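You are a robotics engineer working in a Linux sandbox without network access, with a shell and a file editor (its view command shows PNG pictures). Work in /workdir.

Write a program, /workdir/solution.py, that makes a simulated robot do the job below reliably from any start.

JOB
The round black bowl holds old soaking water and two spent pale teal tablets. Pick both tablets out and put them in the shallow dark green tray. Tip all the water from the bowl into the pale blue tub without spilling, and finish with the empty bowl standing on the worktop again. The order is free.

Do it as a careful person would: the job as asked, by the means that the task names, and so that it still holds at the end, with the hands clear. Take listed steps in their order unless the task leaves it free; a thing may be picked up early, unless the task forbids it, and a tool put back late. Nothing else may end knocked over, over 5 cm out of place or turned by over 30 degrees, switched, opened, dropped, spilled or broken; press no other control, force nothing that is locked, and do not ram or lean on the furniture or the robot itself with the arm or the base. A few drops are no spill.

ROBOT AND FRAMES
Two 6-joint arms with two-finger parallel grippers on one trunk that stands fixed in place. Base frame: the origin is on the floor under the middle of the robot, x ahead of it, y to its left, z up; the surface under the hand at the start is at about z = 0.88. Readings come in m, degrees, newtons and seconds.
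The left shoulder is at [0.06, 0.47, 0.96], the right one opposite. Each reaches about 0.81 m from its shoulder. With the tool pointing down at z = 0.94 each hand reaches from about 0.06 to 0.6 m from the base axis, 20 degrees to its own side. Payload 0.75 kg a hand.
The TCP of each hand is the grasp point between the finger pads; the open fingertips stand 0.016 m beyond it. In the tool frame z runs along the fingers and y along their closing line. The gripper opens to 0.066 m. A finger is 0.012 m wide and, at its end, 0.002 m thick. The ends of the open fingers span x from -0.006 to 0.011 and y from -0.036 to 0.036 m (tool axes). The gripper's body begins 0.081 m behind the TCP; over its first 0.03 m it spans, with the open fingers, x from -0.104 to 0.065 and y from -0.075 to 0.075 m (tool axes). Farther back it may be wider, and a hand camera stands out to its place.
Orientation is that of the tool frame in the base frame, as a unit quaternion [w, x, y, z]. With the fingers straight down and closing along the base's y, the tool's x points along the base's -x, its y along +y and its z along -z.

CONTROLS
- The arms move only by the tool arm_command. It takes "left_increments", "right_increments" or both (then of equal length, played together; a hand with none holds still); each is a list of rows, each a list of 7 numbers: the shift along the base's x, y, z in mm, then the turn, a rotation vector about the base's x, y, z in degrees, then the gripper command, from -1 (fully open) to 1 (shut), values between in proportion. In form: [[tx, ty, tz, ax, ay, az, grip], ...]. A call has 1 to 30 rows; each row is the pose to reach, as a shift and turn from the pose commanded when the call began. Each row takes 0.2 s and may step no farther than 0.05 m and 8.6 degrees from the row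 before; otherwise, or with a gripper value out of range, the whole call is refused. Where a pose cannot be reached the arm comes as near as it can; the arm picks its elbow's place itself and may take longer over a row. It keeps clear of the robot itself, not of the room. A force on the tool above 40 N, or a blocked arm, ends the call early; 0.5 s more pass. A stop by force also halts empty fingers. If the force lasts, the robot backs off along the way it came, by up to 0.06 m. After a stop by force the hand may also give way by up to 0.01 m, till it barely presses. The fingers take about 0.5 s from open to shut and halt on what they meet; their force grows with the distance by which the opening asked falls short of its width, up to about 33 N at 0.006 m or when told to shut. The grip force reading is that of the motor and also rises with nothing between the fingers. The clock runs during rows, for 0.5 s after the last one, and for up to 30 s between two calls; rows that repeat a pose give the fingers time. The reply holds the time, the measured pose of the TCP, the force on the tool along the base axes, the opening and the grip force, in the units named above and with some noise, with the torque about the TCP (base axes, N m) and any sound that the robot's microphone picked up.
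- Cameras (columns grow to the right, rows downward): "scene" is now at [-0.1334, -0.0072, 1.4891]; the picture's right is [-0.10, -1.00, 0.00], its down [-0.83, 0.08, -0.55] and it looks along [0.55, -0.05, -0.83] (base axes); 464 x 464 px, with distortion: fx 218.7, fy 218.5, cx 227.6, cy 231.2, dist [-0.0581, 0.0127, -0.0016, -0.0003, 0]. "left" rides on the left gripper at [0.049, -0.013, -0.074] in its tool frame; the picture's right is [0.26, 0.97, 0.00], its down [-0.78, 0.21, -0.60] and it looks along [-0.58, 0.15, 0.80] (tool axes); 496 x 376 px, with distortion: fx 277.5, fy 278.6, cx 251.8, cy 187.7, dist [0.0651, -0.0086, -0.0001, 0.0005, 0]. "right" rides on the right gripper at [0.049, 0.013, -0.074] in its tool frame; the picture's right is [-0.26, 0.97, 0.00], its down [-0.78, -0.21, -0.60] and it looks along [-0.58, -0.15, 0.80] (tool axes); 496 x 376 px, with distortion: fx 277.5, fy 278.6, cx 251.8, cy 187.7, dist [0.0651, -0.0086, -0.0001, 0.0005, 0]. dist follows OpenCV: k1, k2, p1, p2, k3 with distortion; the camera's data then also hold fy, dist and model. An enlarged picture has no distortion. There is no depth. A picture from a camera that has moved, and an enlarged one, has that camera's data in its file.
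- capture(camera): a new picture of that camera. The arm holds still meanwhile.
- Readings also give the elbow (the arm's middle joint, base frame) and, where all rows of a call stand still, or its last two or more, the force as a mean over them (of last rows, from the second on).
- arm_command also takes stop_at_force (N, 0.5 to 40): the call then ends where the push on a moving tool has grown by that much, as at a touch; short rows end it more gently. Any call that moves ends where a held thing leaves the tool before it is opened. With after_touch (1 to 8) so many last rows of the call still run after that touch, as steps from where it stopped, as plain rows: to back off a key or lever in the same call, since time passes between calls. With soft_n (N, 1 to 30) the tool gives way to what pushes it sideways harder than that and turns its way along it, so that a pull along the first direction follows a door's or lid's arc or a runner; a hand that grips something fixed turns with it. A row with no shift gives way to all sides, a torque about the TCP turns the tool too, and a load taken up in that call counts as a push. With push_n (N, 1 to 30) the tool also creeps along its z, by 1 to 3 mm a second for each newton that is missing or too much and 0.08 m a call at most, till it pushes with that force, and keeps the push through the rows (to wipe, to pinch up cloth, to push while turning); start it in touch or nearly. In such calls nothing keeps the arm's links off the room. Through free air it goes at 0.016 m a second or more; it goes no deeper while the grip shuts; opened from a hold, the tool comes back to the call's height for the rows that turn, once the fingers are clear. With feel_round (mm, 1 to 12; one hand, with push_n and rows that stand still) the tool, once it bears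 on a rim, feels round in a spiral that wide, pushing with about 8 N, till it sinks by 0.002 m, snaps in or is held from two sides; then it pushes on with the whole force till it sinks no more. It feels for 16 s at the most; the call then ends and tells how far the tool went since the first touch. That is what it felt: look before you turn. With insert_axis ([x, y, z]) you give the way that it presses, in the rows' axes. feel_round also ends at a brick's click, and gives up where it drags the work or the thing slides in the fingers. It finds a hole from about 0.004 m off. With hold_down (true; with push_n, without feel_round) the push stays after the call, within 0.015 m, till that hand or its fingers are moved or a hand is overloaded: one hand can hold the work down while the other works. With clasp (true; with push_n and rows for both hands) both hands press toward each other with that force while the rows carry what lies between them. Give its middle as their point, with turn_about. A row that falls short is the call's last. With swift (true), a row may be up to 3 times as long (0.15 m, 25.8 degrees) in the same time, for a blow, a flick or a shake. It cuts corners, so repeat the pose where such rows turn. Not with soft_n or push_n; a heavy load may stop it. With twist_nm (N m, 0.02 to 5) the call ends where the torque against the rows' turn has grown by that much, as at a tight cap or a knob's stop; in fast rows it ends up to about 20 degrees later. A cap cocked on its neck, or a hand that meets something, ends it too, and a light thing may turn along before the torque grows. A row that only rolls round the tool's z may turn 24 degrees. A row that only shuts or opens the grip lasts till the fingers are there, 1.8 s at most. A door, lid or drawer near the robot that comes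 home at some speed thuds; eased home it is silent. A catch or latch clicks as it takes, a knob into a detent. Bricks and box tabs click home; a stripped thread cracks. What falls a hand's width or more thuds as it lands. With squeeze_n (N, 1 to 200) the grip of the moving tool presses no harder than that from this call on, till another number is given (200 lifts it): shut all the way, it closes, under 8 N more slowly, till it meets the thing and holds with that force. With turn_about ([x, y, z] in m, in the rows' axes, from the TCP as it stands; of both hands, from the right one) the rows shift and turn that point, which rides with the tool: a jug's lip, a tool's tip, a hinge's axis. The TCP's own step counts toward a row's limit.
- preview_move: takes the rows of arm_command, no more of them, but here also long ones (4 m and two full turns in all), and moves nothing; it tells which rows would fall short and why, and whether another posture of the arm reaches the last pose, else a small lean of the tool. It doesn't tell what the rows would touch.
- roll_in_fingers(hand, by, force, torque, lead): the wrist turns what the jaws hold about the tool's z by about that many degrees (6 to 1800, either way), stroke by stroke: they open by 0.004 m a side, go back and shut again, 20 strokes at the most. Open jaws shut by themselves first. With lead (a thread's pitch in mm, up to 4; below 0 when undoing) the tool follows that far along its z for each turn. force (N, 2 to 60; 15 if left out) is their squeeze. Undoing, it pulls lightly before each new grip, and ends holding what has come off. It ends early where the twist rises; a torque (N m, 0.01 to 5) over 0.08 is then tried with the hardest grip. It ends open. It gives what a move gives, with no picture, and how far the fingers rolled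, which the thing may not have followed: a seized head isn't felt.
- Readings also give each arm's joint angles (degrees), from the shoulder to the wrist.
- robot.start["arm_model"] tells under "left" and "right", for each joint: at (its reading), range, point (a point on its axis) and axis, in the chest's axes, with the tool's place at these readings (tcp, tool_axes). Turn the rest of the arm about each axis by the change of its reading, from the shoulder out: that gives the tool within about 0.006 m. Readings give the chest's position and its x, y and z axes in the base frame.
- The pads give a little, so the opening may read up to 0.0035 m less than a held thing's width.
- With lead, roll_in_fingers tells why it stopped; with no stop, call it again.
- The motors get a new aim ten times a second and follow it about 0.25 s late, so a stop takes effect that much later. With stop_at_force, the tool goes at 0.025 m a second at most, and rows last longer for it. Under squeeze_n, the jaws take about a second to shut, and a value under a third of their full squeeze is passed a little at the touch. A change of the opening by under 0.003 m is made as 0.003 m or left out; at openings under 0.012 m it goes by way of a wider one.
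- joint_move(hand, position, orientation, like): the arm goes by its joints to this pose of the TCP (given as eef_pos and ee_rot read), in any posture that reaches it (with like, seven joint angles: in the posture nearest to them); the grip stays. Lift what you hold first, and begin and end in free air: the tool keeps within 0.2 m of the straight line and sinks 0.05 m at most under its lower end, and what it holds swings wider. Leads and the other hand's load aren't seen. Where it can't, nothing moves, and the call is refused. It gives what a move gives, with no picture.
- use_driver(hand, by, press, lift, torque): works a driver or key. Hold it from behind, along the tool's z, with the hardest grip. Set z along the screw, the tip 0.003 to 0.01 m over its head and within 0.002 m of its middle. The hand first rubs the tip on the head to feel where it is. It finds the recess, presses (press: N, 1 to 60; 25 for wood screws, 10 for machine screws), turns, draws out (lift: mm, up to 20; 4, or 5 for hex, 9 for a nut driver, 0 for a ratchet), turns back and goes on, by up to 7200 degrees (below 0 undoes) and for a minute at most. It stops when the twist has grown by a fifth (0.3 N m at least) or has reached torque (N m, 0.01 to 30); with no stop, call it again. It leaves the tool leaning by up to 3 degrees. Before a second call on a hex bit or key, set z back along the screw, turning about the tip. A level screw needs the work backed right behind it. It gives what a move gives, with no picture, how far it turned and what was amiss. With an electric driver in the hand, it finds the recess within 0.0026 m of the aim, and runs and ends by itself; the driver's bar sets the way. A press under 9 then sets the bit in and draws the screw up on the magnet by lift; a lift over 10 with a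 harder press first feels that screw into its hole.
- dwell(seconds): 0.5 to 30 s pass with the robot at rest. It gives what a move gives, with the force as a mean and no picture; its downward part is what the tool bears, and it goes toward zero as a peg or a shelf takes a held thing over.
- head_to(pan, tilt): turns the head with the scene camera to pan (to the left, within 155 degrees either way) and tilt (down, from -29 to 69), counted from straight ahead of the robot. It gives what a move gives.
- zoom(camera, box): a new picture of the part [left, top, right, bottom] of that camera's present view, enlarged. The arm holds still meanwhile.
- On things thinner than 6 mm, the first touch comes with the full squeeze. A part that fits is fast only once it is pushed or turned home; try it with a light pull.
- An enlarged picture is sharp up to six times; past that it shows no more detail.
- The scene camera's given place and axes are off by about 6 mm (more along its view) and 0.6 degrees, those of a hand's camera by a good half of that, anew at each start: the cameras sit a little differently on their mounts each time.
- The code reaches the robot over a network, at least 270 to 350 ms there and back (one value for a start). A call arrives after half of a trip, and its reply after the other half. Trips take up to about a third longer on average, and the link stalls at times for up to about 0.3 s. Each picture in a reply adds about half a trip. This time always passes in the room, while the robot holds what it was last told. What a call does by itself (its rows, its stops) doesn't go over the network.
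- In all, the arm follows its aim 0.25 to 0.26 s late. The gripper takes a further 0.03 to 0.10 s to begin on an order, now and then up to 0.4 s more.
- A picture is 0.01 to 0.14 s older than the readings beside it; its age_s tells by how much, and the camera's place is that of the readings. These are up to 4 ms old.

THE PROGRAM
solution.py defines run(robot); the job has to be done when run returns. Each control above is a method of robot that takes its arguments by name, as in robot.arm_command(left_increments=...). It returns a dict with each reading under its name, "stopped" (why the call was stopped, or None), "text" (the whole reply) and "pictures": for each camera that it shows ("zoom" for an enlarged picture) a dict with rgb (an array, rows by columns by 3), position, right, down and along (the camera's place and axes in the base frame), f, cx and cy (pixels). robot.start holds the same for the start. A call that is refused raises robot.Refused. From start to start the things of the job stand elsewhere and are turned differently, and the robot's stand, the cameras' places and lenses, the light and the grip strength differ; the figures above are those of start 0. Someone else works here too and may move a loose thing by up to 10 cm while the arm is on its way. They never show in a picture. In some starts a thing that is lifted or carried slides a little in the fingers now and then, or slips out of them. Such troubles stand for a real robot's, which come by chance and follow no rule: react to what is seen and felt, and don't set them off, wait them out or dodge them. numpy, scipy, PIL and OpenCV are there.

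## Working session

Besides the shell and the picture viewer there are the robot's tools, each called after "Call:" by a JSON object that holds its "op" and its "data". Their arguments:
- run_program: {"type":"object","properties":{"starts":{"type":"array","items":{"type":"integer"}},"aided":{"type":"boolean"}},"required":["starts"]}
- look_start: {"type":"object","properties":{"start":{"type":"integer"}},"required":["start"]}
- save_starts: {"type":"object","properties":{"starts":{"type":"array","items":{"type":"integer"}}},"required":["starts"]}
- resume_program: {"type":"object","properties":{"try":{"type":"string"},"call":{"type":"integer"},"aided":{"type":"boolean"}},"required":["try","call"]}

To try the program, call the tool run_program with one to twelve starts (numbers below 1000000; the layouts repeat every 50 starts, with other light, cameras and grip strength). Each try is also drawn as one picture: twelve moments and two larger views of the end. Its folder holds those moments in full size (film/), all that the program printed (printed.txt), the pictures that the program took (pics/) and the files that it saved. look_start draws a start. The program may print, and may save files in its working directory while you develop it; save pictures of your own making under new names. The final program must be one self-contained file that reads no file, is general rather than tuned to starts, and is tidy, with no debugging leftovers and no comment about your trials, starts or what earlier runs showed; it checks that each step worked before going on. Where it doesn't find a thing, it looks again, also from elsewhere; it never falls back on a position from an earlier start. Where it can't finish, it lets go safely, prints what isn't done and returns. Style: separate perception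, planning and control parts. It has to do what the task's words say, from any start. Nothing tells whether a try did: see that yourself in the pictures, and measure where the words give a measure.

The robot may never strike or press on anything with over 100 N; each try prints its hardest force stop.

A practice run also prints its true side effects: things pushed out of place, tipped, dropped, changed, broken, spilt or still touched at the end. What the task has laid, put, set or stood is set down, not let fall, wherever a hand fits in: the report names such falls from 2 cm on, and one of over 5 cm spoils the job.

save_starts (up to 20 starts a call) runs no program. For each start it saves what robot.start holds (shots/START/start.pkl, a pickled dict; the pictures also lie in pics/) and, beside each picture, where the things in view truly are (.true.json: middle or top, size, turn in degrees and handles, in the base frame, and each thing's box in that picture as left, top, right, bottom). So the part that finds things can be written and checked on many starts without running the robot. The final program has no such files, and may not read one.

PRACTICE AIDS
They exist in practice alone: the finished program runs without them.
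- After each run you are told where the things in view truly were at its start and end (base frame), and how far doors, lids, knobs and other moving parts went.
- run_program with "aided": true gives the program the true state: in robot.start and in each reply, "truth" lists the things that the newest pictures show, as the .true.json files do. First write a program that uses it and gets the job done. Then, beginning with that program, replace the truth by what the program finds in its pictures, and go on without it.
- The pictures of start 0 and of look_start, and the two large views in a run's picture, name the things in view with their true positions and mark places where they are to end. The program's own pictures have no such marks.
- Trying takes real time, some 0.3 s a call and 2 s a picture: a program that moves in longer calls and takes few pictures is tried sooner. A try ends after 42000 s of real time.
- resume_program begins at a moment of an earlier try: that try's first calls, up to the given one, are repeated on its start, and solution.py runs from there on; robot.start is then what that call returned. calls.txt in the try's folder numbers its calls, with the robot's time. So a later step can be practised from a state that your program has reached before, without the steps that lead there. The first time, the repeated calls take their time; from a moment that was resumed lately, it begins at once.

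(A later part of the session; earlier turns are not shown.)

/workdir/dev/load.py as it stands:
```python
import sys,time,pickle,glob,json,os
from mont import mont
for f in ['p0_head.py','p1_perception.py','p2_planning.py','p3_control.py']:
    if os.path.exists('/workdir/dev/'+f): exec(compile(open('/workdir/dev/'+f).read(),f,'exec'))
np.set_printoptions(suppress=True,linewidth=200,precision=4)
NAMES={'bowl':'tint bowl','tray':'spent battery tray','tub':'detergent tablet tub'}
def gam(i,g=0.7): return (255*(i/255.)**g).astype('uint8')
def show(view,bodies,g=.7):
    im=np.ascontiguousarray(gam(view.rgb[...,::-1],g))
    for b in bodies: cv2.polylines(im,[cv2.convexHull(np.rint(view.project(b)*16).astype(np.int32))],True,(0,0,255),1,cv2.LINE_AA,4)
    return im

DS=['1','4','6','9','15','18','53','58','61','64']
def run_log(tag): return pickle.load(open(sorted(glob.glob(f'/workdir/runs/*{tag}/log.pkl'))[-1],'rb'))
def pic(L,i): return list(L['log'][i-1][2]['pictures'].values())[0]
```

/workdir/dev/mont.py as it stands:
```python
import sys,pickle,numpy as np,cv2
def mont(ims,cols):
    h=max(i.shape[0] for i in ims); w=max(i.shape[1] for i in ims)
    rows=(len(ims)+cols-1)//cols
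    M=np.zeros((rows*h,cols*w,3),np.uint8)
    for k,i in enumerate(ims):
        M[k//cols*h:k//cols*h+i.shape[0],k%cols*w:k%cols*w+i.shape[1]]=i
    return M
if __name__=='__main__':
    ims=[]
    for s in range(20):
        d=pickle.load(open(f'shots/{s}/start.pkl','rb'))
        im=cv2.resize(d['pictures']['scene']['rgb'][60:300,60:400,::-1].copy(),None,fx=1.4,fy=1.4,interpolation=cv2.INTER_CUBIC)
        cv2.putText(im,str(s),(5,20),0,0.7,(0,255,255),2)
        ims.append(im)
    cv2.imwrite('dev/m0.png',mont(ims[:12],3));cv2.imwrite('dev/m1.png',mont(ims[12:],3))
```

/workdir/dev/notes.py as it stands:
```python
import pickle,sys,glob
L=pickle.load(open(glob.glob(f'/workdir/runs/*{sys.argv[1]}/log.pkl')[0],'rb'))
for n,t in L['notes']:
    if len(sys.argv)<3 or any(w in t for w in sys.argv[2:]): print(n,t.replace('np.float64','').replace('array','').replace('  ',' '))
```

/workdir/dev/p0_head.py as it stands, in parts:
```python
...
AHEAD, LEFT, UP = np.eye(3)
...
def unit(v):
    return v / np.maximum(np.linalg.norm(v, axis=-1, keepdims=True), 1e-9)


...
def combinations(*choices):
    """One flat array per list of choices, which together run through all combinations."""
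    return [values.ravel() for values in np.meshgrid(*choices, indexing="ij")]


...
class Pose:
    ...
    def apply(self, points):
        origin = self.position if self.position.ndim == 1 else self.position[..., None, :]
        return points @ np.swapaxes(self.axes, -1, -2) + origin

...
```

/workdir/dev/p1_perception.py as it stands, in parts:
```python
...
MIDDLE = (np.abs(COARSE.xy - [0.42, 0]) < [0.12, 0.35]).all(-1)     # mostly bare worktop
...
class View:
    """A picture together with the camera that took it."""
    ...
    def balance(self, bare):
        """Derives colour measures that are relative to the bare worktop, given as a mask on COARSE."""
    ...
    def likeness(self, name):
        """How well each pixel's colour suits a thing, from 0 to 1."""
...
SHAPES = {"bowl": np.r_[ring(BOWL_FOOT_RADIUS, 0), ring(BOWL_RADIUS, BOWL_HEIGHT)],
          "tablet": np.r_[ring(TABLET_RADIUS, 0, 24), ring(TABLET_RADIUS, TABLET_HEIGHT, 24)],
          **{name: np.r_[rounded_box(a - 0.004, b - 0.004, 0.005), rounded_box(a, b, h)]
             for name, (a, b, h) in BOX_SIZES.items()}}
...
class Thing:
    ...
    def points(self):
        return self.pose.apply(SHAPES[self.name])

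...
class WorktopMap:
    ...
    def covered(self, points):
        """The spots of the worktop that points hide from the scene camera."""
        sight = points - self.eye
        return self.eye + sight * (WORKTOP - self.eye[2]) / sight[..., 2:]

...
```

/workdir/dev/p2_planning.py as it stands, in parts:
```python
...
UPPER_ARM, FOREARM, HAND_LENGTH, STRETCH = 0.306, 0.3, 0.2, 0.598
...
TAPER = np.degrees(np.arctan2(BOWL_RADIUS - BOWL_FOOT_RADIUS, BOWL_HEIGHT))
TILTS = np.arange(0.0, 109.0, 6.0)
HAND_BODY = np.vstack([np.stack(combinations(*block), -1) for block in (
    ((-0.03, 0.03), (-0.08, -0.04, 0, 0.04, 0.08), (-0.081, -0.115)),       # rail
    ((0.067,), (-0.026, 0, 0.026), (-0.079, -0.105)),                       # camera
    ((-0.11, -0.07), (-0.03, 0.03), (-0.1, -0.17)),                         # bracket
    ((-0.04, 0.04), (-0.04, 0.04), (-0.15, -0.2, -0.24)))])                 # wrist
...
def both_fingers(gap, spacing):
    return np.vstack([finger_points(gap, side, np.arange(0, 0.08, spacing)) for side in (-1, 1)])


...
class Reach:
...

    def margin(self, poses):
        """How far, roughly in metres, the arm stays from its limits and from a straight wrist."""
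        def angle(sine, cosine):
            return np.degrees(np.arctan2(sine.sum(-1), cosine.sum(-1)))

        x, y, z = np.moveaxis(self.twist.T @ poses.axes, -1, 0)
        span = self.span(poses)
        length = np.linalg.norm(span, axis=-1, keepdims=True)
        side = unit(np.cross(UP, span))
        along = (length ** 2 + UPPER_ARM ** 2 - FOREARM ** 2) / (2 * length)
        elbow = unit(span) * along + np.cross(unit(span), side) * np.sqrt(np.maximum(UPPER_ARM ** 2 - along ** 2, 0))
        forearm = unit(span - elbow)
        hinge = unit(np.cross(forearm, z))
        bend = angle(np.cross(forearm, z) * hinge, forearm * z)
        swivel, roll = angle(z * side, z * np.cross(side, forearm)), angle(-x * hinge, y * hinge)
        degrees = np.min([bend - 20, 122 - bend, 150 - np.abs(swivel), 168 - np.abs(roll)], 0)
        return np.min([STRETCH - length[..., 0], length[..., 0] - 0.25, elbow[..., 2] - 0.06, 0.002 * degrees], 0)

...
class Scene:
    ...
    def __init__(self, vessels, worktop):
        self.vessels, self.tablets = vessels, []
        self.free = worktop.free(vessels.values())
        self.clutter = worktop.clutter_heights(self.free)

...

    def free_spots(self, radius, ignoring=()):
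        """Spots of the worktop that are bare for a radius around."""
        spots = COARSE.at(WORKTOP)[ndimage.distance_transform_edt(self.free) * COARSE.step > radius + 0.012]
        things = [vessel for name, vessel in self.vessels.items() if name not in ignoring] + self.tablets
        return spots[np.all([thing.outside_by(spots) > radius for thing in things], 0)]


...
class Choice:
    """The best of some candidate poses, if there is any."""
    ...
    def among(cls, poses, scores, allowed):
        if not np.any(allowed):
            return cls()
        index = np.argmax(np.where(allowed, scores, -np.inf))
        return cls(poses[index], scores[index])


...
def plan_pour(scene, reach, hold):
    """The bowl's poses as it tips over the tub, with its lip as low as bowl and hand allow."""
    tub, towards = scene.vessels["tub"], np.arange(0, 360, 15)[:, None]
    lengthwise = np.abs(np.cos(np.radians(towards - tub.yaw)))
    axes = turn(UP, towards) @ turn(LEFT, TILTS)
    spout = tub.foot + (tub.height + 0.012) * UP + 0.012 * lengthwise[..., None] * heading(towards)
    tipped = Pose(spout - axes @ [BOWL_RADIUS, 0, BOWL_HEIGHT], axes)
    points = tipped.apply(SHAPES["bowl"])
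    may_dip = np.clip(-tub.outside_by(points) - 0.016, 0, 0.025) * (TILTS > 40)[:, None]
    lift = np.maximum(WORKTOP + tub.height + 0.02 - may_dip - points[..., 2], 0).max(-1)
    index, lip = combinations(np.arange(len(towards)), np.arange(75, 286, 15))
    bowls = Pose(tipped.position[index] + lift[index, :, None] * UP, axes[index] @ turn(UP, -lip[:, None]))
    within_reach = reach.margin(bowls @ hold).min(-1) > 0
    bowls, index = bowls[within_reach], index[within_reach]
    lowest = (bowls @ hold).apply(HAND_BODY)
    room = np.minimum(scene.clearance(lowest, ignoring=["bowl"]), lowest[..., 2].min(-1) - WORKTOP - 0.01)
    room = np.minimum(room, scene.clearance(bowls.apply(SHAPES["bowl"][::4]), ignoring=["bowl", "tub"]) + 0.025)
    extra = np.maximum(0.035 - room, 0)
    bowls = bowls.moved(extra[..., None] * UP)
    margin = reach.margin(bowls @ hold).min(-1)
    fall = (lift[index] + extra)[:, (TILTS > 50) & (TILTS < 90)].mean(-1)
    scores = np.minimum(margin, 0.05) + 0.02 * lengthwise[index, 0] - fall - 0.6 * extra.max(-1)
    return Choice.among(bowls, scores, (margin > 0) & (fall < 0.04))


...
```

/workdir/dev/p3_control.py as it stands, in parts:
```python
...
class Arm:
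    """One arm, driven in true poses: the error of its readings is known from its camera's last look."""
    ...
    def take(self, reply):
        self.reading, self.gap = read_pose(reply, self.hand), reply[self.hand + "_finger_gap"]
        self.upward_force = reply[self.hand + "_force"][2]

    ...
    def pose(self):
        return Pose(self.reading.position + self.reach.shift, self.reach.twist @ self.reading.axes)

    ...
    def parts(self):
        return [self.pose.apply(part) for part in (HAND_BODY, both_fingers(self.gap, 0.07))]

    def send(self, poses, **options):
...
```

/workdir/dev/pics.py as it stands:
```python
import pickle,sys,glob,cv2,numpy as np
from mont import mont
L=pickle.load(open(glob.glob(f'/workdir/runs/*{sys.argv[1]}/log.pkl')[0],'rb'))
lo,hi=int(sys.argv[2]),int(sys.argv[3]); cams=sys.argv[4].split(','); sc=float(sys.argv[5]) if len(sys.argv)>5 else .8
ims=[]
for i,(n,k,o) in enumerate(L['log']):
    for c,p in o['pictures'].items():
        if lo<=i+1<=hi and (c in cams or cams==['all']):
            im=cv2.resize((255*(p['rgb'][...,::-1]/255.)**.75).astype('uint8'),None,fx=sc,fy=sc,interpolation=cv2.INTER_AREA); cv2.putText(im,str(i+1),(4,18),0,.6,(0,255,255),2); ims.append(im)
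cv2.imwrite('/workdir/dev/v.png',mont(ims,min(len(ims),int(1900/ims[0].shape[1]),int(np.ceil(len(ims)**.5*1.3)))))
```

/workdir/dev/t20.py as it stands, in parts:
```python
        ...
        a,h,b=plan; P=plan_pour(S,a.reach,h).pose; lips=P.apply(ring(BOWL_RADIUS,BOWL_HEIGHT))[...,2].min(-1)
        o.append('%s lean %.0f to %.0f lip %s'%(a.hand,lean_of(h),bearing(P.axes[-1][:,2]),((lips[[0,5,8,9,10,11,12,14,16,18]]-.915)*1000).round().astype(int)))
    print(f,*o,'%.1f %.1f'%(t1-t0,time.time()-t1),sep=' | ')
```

Call:
{"op": "run_program", "data": {"starts": [0], "aided": true}}

```text
start 0: the program ran to its end; ended at 850 s after 564 calls; force stops 0; side effects: none; picture: runs/011_start0/film.png
truly, at the start (base frame, m): cleaning tablet middle [0.317, 0.102, 0.888], turned -173.0 degrees; spent battery tray middle [0.547, 0.082, 0.895], turned 158.0 degrees; cleaning tablet middle [0.349, 0.106, 0.888], turned -173.0 degrees; tint bowl middle [0.333, 0.104, 0.91], turned -173.0 degrees; detergent tablet tub middle [0.44, -0.108, 0.897], turned -45.0 degrees; brush cup middle [0.448, -0.53, 0.928], turned 0.0 degrees; powder brush middle [0.42, -0.65, 0.888], turned 0.0 degrees; powder brush middle [0.42, -0.685, 0.888], turned 0.0 degrees; comb middle [0.583, -0.45, 0.883], turned -90.0 degrees; press-on nail holder middle [0.578, 0.28, 0.894], turned -90.0 degrees
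truly, at the end (base frame, m): cleaning tablet middle [0.555, 0.058, 0.887], turned 127.0 degrees; spent battery tray middle [0.539, 0.087, 0.895], turned 158.0 degrees; cleaning tablet middle [0.533, 0.089, 0.887], turned -16.0 degrees; tint bowl middle [0.36, 0.118, 0.91], turned -52.0 degrees; detergent tablet tub middle [0.44, -0.108, 0.897], turned -45.0 degrees; brush cup middle [0.448, -0.53, 0.928], turned 0.0 degrees; powder brush middle [0.42, -0.65, 0.888], turned 0.0 degrees; powder brush middle [0.42, -0.685, 0.888], turned 0.0 degrees; nail polish cap middle [0.596, 0.615, 0.936], turned -63.0 degrees; comb middle [0.583, -0.45, 0.883], turned -90.0 degrees; nail lamp middle [0.623, 0.46, 0.922], turned -90.0 degrees; nail polish bottle middle [0.596, 0.615, 0.905], turned -63.0 degrees; nail polish cap middle [0.608, 0.66, 0.936], turned -72.0 degrees; press-on nail holder middle [0.578, 0.28, 0.894], turned -90.0 degrees
truly, parts that move: nail lamp start button slides from 0 (shut) to 3 (open) mm: -0 at the start, -0 to -0 on the way, -0 at the end; heated hair brush switch slides from 0 (shut) to 13 (open) mm: -0 at the start, -0 to -0 on the way, -0 at the end; powder compact lid turns from 0 (shut) to 125 (open) degrees: -0 at the start, -0 to -0 on the way, -0 at the end; right vanity bench cupboard door turns from 0 (shut) to 94 (open) degrees: 0 at the start, 0 to 0 on the way, 0 at the end; make-up mirror head turns from 0 (shut) to 30 (open) degrees: 0 at the start, 0 to 0 on the way, 0 at the end; scrub disc turns from 0 (shut) to 360 (open) degrees: -0 at the start, -0 to -0 on the way, -0 at the end; brush washer start button slides from 0 (shut) to 3 (open) mm: -0 at the start, -0 to -0 on the way, -0 at the end; make-up mirror switch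 slides from 0 (shut) to 13 (open) mm: 0 at the start, 0 to 0 on the way, 0 at the end
Setback: the tub is not where it was
Setback: the tub is not where it was
Setback: the tub is not where it was
Setback: the tub is not where it was
Setback: the tub is not where it was
Setback: the tub is not where it was
Setback: the tub is not where it was
Setback: the tub is not where it was
Setback: the tub is not where it was
Setback: the tub is not where it was
Not done: putting both tablets in the tray; emptying the bowl into the tub and standing it back
```

```bash
cd /workdir/dev; ls ../runs/010_start0 ../runs/011_start0 | head -20; python notes.py 011_start0 | head -90 | cut -c1-190
```

```text
../runs/010_start0:
calls.txt
film
film.png
pics
printed.txt
solution.py

../runs/011_start0:
calls.txt
film
film.png
pics
printed.txt
solution.pyTraceback (most recent call last):
  File "/workdir/dev/notes.py", line 2, in <module>
    L=pickle.load(open(glob.glob(f'/workdir/runs/*{sys.argv[1]}/log.pkl')[0],'rb'))
                       ~~~~~~~~~~~~~~~~~~~~~~~~~~~~~~~~~~~~~~~~~~~~~~~~~~^^^
IndexError: list index out of range
```

```bash
cd /workdir/dev; ls -la ../runs/009_start0 ../runs/011_start0 ../runs/005_start1; ls ../runs/011_start0/pics | wc -l; tail -5 ../solution.py; cat ../runs/011_start0/printed.txt | tail -3; head -20 ../runs/011_start0/calls.txt | cut -c1-200
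```

```text
../runs/005_start1:
total 7548
drwxr-xr-x  4 agent agent    4096 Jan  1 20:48 .
drwxr-xr-x 21 agent agent    4096 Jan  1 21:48 ..
-rw-r--r--  1 agent agent     313 Jan  1  1970 calls.txt
drwxr-xr-x  2 agent agent    4096 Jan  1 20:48 film
-rw-r--r--  1 agent agent 1069238 Jan  1  1970 film.png
-rw-r--r--  1 agent agent 6627467 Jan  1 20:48 log.pkl
drwxr-xr-x  2 agent agent    4096 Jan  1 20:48 pics
-rw-r--r--  1 agent agent       0 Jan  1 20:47 printed.txt
-rw-r--r--  1 agent agent    2251 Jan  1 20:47 solution.py

../runs/009_start0:
total 23492
drwxr-xr-x  4 agent agent     4096 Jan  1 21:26 .
drwxr-xr-x 21 agent agent     4096 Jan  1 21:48 ..
-rw-r--r--  1 agent agent     1669 Jan  1  1970 calls.txt
drwxr-xr-x  2 agent agent     4096 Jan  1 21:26 film
-rw-r--r--  1 agent agent  1164745 Jan  1  1970 film.png
-rw-r--r--  1 agent agent 22819069 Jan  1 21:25 log.pkl
drwxr-xr-x  2 agent agent     4096 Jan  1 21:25 pics
-rw-r--r--  1 agent agent        0 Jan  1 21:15 printed.txt
-rw-r--r--  1 agent agent    41981 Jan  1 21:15 solution.py

../runs/011_start0:
total 1308
drwxr-xr-x  4 agent agent    4096 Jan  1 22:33 .
drwxr-xr-x 21 agent agent    4096 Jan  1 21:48 ..
-rw-r--r--  1 agent agent   12547 Jan  1  1970 calls.txt
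drwxr-xr-x  2 agent agent    4096 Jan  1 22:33 film
-rw-r--r--  1 agent agent 1223067 Jan  1  1970 film.png
drwxr-xr-x  2 agent agent   12288 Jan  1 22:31 pics
-rw-r--r--  1 agent agent     466 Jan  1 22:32 printed.txt
-rw-r--r--  1 agent agent   66451 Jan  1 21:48 solution.py
252
    global LOG
    LOG=Logged(robot)
    try: _run(LOG)
    finally:
        if not hasattr(robot,'replay'): pickle.dump(dict(start=robot.start,log=LOG.log,notes=LOG.notes),open('log.pkl','wb'))
Setback: the tub is not where it was
Setback: the tub is not where it was
Not done: putting both tablets in the tray; emptying the bowl into the tub and standing it back
1 2.9 s arm_command
2 4.1 s arm_command
3 5.5 s head_to
4 5.8 s capture
5 6.3 s zoom
6 6.9 s zoom
7 7.5 s zoom
8 8.0 s zoom
9 8.5 s zoom
10 9.3 s zoom
11 12.7 s arm_command
12 13.1 s capture
13 16.3 s arm_command
14 16.6 s capture
15 24.5 s arm_command
16 24.8 s capture
17 27.5 s arm_command
18 29.5 s arm_command
19 29.8 s capture
20 31.6 s arm_command
```

```bash
cd /workdir/dev; sed -i "s/if not hasattr(robot,'replay')/if 'replay' not in vars(type(robot))/" dev_log.py; ls ../runs/011_start0/pics | grep png | head -40 | tr '\n' ' '; awk '{print $1,$2,$4}' ../runs/011_start0/calls.txt | grep -v arm_command | head -50 | tr '\n' ';'; cat ../runs/011_start0/pics/$(ls ../runs/011_start0/pics | grep json | head -3 | tail -1)
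```

```text
000_left.png 000_right.png 000_scene.png 005_scene.png 006_zoom.png 007_zoom.png 008_zoom.png 009_zoom.png 010_zoom.png 011_zoom.png 014_left.png 016_left.png 019_left.png 023_left.png 053_left.png 054_zoom.png 076_left.png 080_left.png 084_left.png 108_left.png 110_zoom.png 131_left.png 135_right.png 137_right.png 141_zoom.png 157_zoom.png 161_zoom.png 184_scene.png 185_zoom.png 186_zoom.png 187_zoom.png 188_zoom.png 189_zoom.png 190_zoom.png 192_right.png 196_zoom.png 213_zoom.png 216_zoom.png 239_scene.png 240_zoom.png 3 5.5 head_to;4 5.8 capture;5 6.3 zoom;6 6.9 zoom;7 7.5 zoom;8 8.0 zoom;9 8.5 zoom;10 9.3 zoom;12 13.1 capture;14 16.6 capture;16 24.8 capture;19 29.8 capture;43 69.2 capture;44 70.3 zoom;62 95.5 capture;65 102.0 capture;68 109.2 capture;88 141.5 capture;89 142.5 zoom;107 168.8 capture;110 177.8 capture;112 183.1 capture;115 188.6 zoom;130 207.6 zoom;133 211.7 zoom;153 244.8 head_to;154 245.1 capture;155 245.6 zoom;156 246.1 zoom;157 246.8 zoom;158 247.3 zoom;159 247.8 zoom;160 248.6 zoom;162 255.3 capture;165 261.4 zoom;181 281.7 zoom;184 286.0 zoom;204 319.0 head_to;205 319.3 capture;206 319.8 zoom;207 320.3 zoom;208 321.0 zoom;209 321.5 zoom;210 321.9 zoom;211 322.8 zoom;213 329.5 capture;216 334.7 zoom;229 351.4 zoom;232 355.6 zoom;249 384.7 head_to;{"position": [-0.1334, -0.0072, 1.4891], "right": [-0.0969, -0.9953, 0.0], "down": [-0.8283, 0.0807, -0.5545], "along": [0.5518, -0.0537, -0.8322], "f": 218.7, "cx": 227.6, "cy": 231.2, "fy": 218.5, "dist": [-0.0581, 0.0127, -0.0016, -0.0003, 0], "model": "radial", "age_s": 0.111}
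```

```bash
cd /workdir/dev; cat > fp.py <<'E'
# fp.py RUN scale cols n1 n2 ... : montage of a run's pics by file number
import sys,glob,cv2,numpy as np
from mont import mont
d=sorted(glob.glob(f'/workdir/runs/*{sys.argv[1]}'))[-1]; sc=float(sys.argv[2]); ims=[]
for n in sys.argv[4:]:
    for f in glob.glob(f'{d}/pics/{int(n):03d}_*.png'):
        im=cv2.imread(f); im=cv2.resize((255*(im/255.)**.75).astype('uint8'),None,fx=sc,fy=sc,interpolation=cv2.INTER_AREA); cv2.putText(im,n,(4,18),0,.6,(0,255,255),2); ims.append(im)
cv2.imwrite('/workdir/dev/v.png',mont(ims,int(sys.argv[3])))
E
python fp.py 011_start0 .7 5 14 16 19 23 53 54 76 80 84 108 110 131 135 137 141 157 161 196 213 216
```

```text
(no output)
```

View /workdir/dev/v.png

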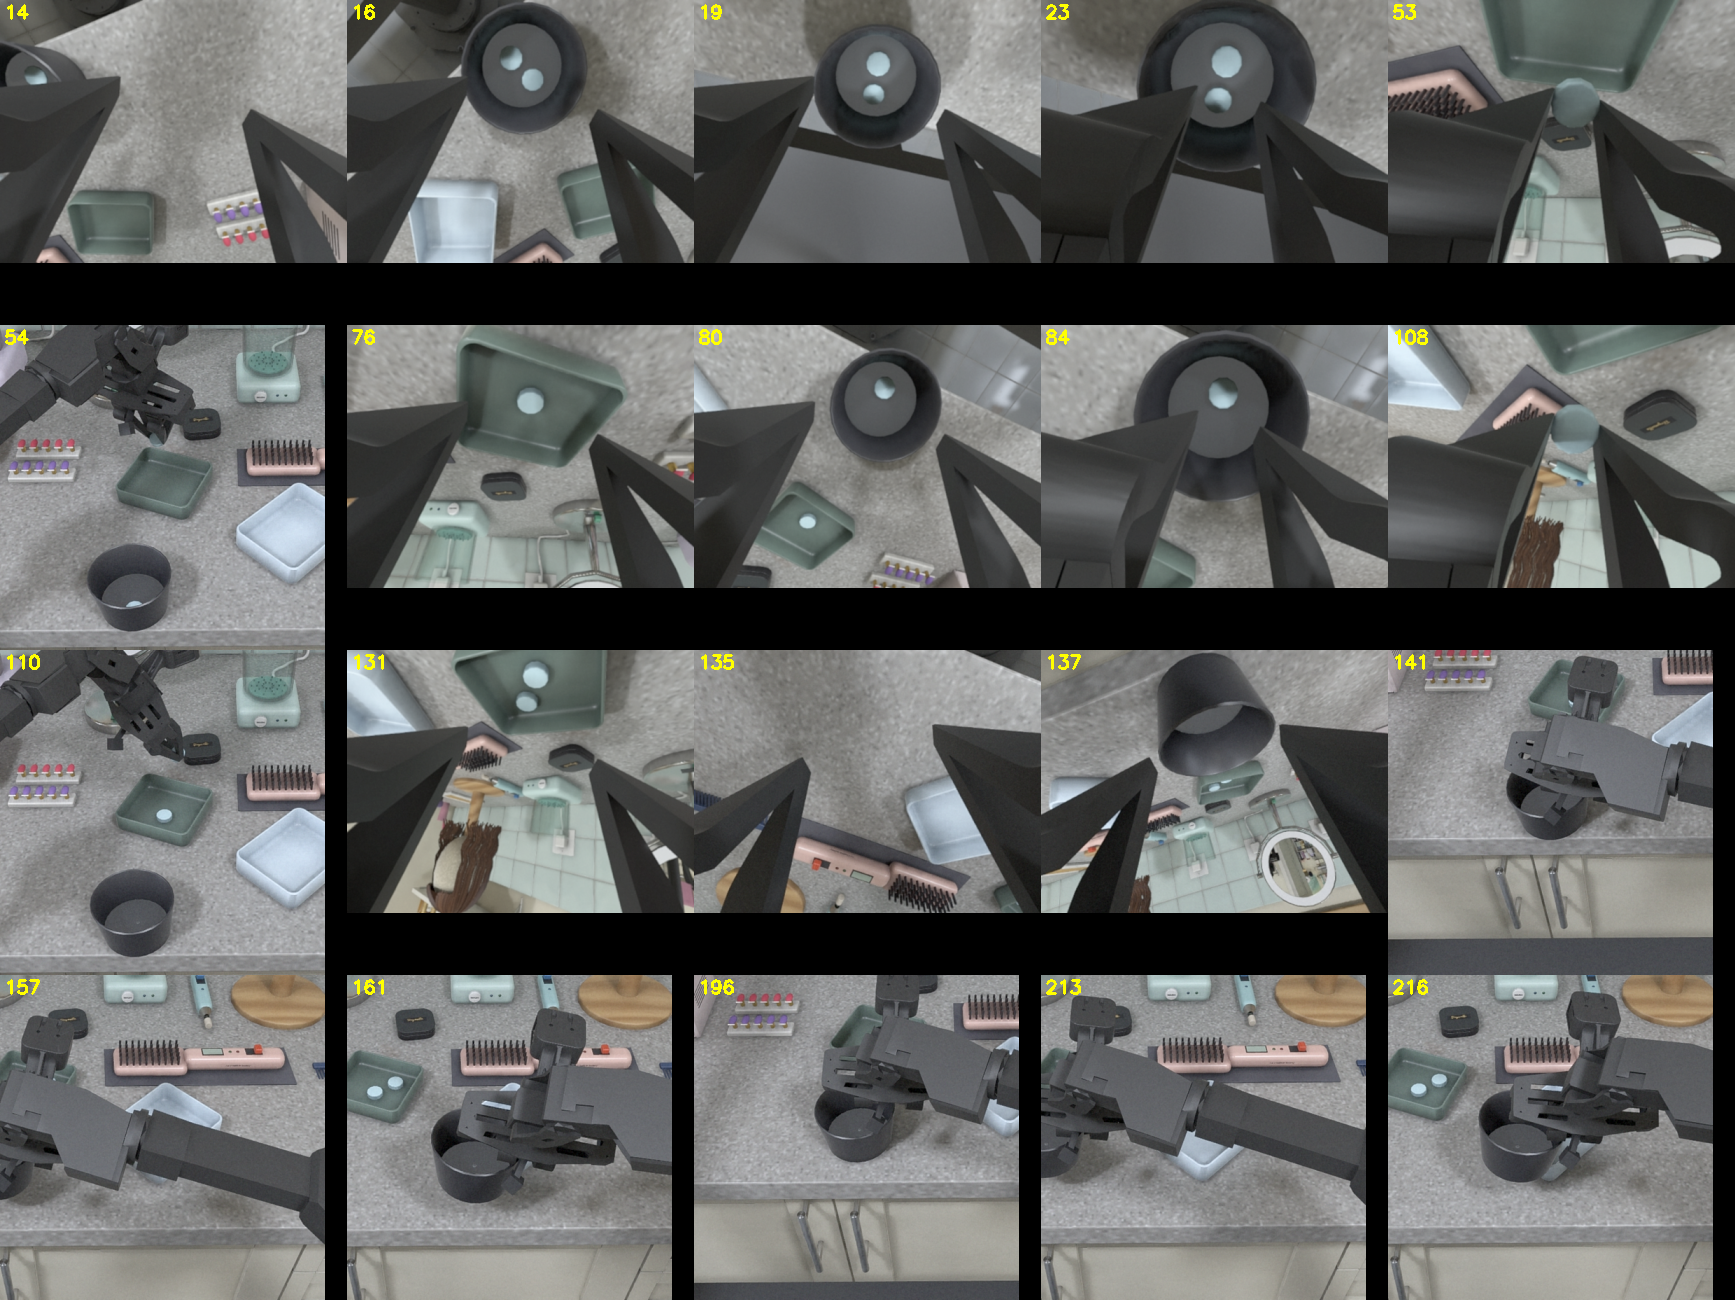

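```bash
cd /workdir/dev; python pics.py 009_start0 1 200 all .6; python - <<'E'
import cv2; print(cv2.imread('/workdir/dev/v.png').shape)
E
```

```text
(1668, 1788, 3)
```

View /workdir/dev/v.png

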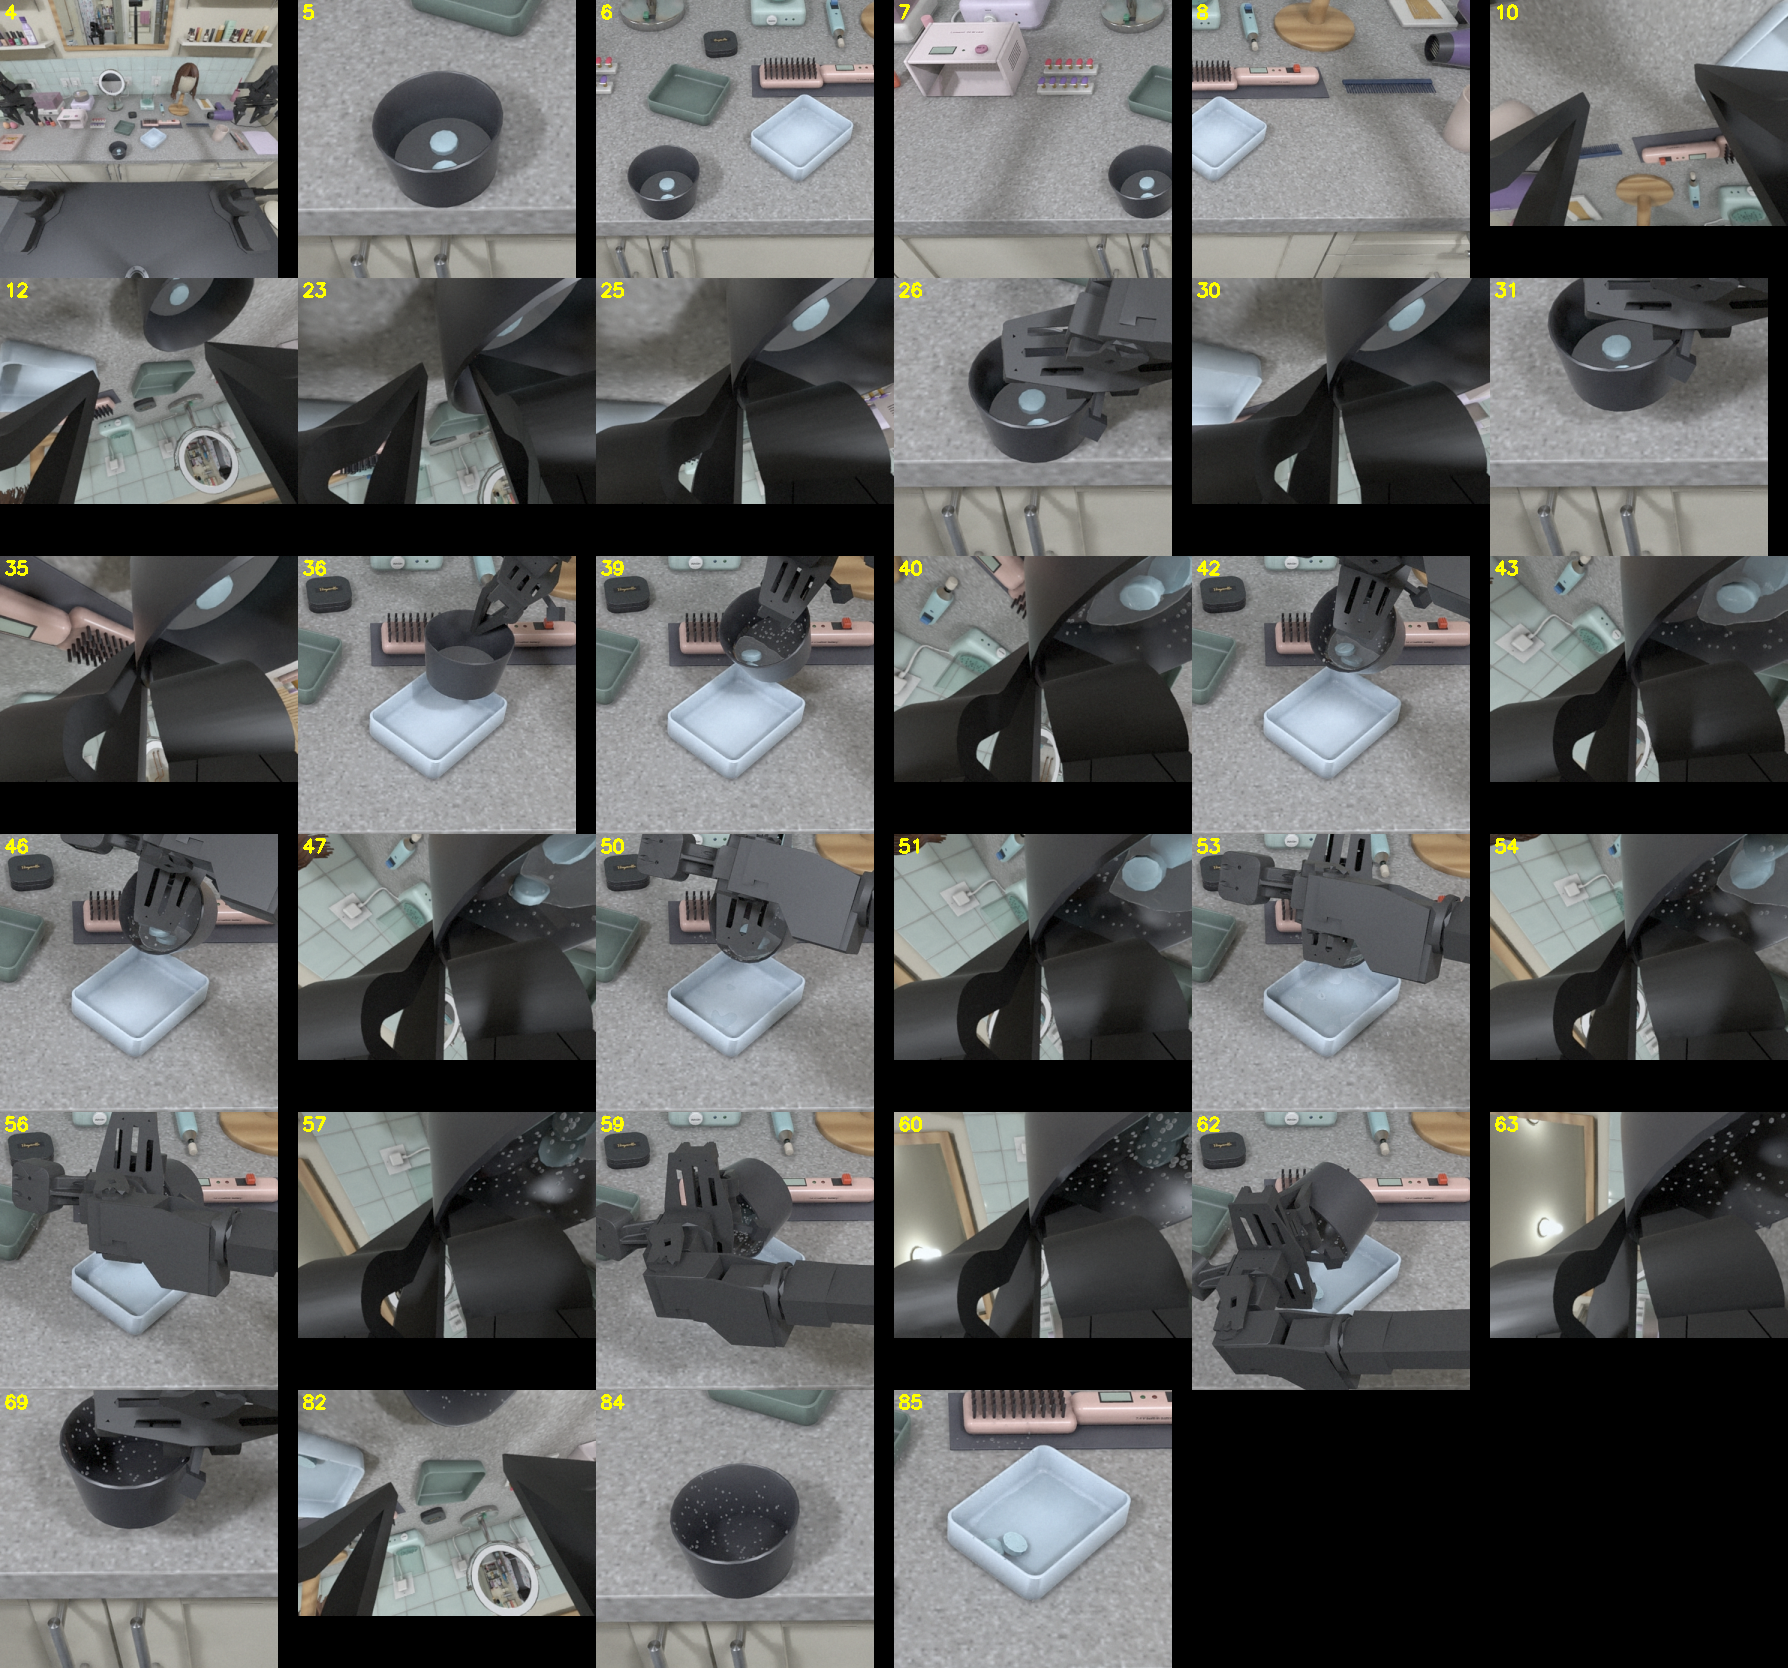

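```bash
cd /workdir/dev; cat >> load.py <<'E'
def fpic(tag,n):
    f=glob.glob(sorted(glob.glob(f'/workdir/runs/*{tag}'))[-1]+f'/pics/{n:03d}_*.png')[0]
    return dict(json.load(open(f[:-4]+'.json')),rgb=cv2.imread(f)[...,::-1].copy())
E
cat > t25.py <<'E'
from load import *
ims=[]
L=run_log('009_start0')
for p in [fpic('011_start0',n) for n in (141,157,161,213,54)]+[pic(L,n) for n in (50,56,62)]:
    v=View(p).balance(MIDDLE)
    ims+= [show(v,[]),np.dstack([v.likeness(n)*255 for n in ('worktop','tray','bowl')]).astype('uint8')]
    print(np.percentile(v.light,[5,25,50,75,95]).round(2))
cv2.imwrite('v.png',cv2.resize(mont(ims,6),None,fx=.6,fy=.6,interpolation=cv2.INTER_AREA))
E
python t25.py
```

```text
[-0.92 -0.46 -0.06  0.11  0.23]
[-0.98 -0.35 -0.01  0.15  0.29]
[-1.05 -0.28  0.06  0.22  0.37]
[-1.06 -0.48 -0.04  0.11  0.25]
[-1.35 -0.65 -0.21 -0.01  0.25]
[-1.09 -0.51 -0.18  0.05  0.18]
[-1.02 -0.77 -0.11  0.08  0.29]
[-1.39 -1.02 -0.58 -0.04  0.14]
```

View /workdir/dev/v.png

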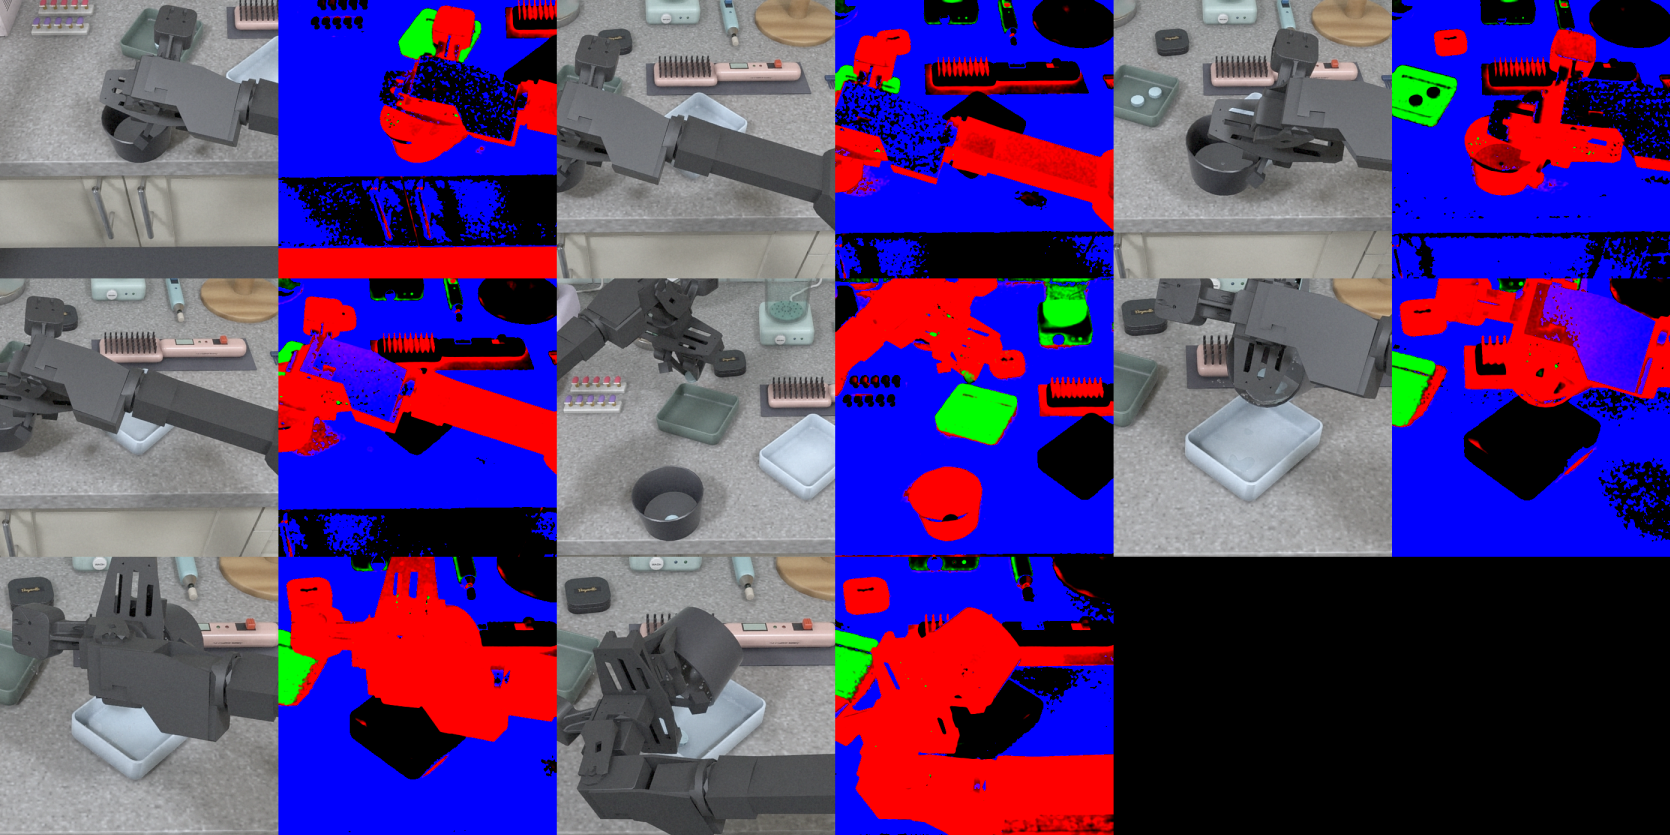

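```bash
cd /workdir/dev; python - <<'E'
s=open('p2_planning.py').read()
s=s.replace('''    def margin(self, poses):
''','''    def elbow(self, span):
        """The elbow's place, counted from the shoulder, with the wrist at span."""
        length = np.linalg.norm(span, axis=-1, keepdims=True)
        along = (length ** 2 + UPPER_ARM ** 2 - FOREARM ** 2) / (2 * length)
        upward = np.cross(unit(span), unit(np.cross(UP, span)))
        return unit(span) * along + upward * np.sqrt(np.maximum(UPPER_ARM ** 2 - along ** 2, 0))

    def forearm(self, poses):
        """Points along the middle of the forearm."""
        span = self.span(poses)
        return self.shoulder + self.shift + np.linspace(self.elbow(span), span, 8, axis=-2)

    def margin(self, poses):
''')
old=s[s.index("        length = np.linalg.norm(span, axis=-1, keepdims=True)\n        side = unit"):s.index("        hinge = unit(np.cross(forearm, z))")]
s=s.replace(old,'''        length, side, elbow = np.linalg.norm(span, axis=-1), unit(np.cross(UP, span)), self.elbow(span)
        forearm = unit(span - elbow)
''')
s=s.replace("np.min([STRETCH - length[..., 0], length[..., 0] - 0.25, elbow","np.min([STRETCH - length, length - 0.25, elbow")
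s=s.replace('''        self.vessels, self.tablets = vessels, []
''','''        self.vessels, self.worktop, self.tablets = vessels, worktop, []
''')
s=s.replace('''    def free_spots(self, radius''','''    def hidden_share(self, name, points):
        """How much of a vessel's rim each set of points, taken as balls, hides from the scene camera."""
        rim = self.worktop.covered(self.vessels[name].points[-24::2])
        gaps = np.linalg.norm(self.worktop.covered(points)[..., None, :] - rim, axis=-1)
        return (gaps.min(-2) < 0.04).mean(-1)

    def free_spots(self, radius''')
old=s[s.index("    scores = np.minimum(margin, 0.05) + 0.02 * lengthwise"):s.index("    return Choice.among(bowls, scores, (margin > 0) & (fall")]
s=s.replace(old,'''    ready = bowls[:, READY]
    hidden = scene.hidden_share("tub", np.hstack([ready.apply(0.6 * SHAPES["bowl"][::8]), (ready @ hold).apply(HAND_BODY),
                                                  reach.forearm(ready @ hold)]))
    scores = np.minimum(margin, 0.05) + 0.02 * lengthwise[index, 0] - fall - 0.6 * extra.max(-1) - 0.08 * hidden ** 2
''')
s=s.replace('''TILTS = np.arange(0.0, 109.0, 6.0)
''','''TILTS = np.arange(0.0, 109.0, 6.0)
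READY = 4                               # index of a tilt at which no water runs yet
''')
s=s.replace('''    """The bowl's poses as it tips over the tub, with its lip as low as bowl and hand allow."""''','''    """The bowl's poses as it tips over the tub, with its lip low and the tub in the scene camera's sight."""''')
open('p2_planning.py','w').write(s)

s=open('p3_control.py').read()
s=s.replace('''        return [self.pose.apply(part) for part in (HAND_BODY, both_fingers(self.gap, 0.07))]
''','''        forearm = self.reach.forearm(self.pose)[[0, -1], None] + np.stack(combinations(*[(-0.03, 0.03)] * 3), -1)
        return [self.pose.apply(HAND_BODY), self.pose.apply(both_fingers(self.gap, 0.07)), forearm.reshape(-1, 3)]
''')
open('p3_control.py','w').write(s)

s=open('t20.py').read()
s=s.replace("o.append('%s lean %.0f to %.0f lip %s'%(a.hand,","r=P[READY]; o.append('hid %.2f'%S.hidden_share('tub',np.vstack([r.apply(0.6*SHAPES['bowl'][::8]),(r@h).apply(HAND_BODY),a.reach.forearm(r@h)])))\n        o.append('%s lean %.0f to %.0f lip %s'%(a.hand,")
open('t20.py','w').write(s)
E
python t20.py | sed 's/.*| hid/hid/'
cat > t25.py <<'E'
from load import *
ims=[]
L=run_log('009_start0')
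class R: start=L['start']
a=Arm(R,'right')
for n in (26,36,42,50,56,59,62,69):
    v=View(pic(L,n)).balance(MIDDLE)
    rep=[o for k,_,o in L['log'][:n] if 'right_eef_pos' in o][-1]; a.take(rep)
    print((a.reach.forearm(a.pose)[0]-rep['right_elbow']).round(3))
    ims+= [show(v,a.parts)]
cv2.imwrite('v.png',cv2.resize(mont(ims,4),None,fx=.75,fy=.75,interpolation=cv2.INTER_AREA))
E
python t25.py
```

```text
hid 0.25 | right lean -10 to 165 lip [81 68 54 49 43 37 30 17 15 16] | 0.7 0.5
4 |  7/  0/0.98  9/  1/1.00  8/ -1/0.99 |  8/  0/1.00 10/  8/0.95  9/ -2/1.00 | l 2.9 l-8 pl 3.1 l45 | l 2.9 l-8 pl 3.1 l45 | 0.3 0.1
hid 0.25 | right lean -20 to 150 lip [81 68 52 46 40 35 29 16 15 19] | 1.7 0.4
hid 0.25 | right lean 30 to 150 lip [81 68 50 45 40 34 27 14 12 18] | 0.5 0.4
hid 0.25 | right lean 20 to 180 lip [81 68 46 41 36 31 26 13 12 14] | 1.7 0.5
hid 0.25 | right lean 30 to 135 lip [81 68 40 37 34 30 25 13 12 12] | 0.9 0.3
hid 0.08 | right lean 30 to 135 lip [81 68 54 49 43 37 30 17 12 12] | 1.1 0.5
hid 0.25 | right lean 30 to 135 lip [81 68 52 46 41 35 29 16 12 16] | 1.4 0.3
hid 0.25 | right lean 30 to 165 lip [81 68 44 39 35 31 25 13 12 13] | 0.6 0.3
hid 0.33 | right lean -20 to 165 lip [81 68 41 38 34 30 25 13 12 12] | 0.4 0.4
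[-0.001 -0.     0.   ]
[ 0.001 -0.     0.   ]
[-0.     0.001  0.   ]
[-0.  0.  0.]
[ 0. -0. -0.]
[-0.001  0.     0.001]
[-0.    -0.     0.001]
[-0.  0.  0.]
```

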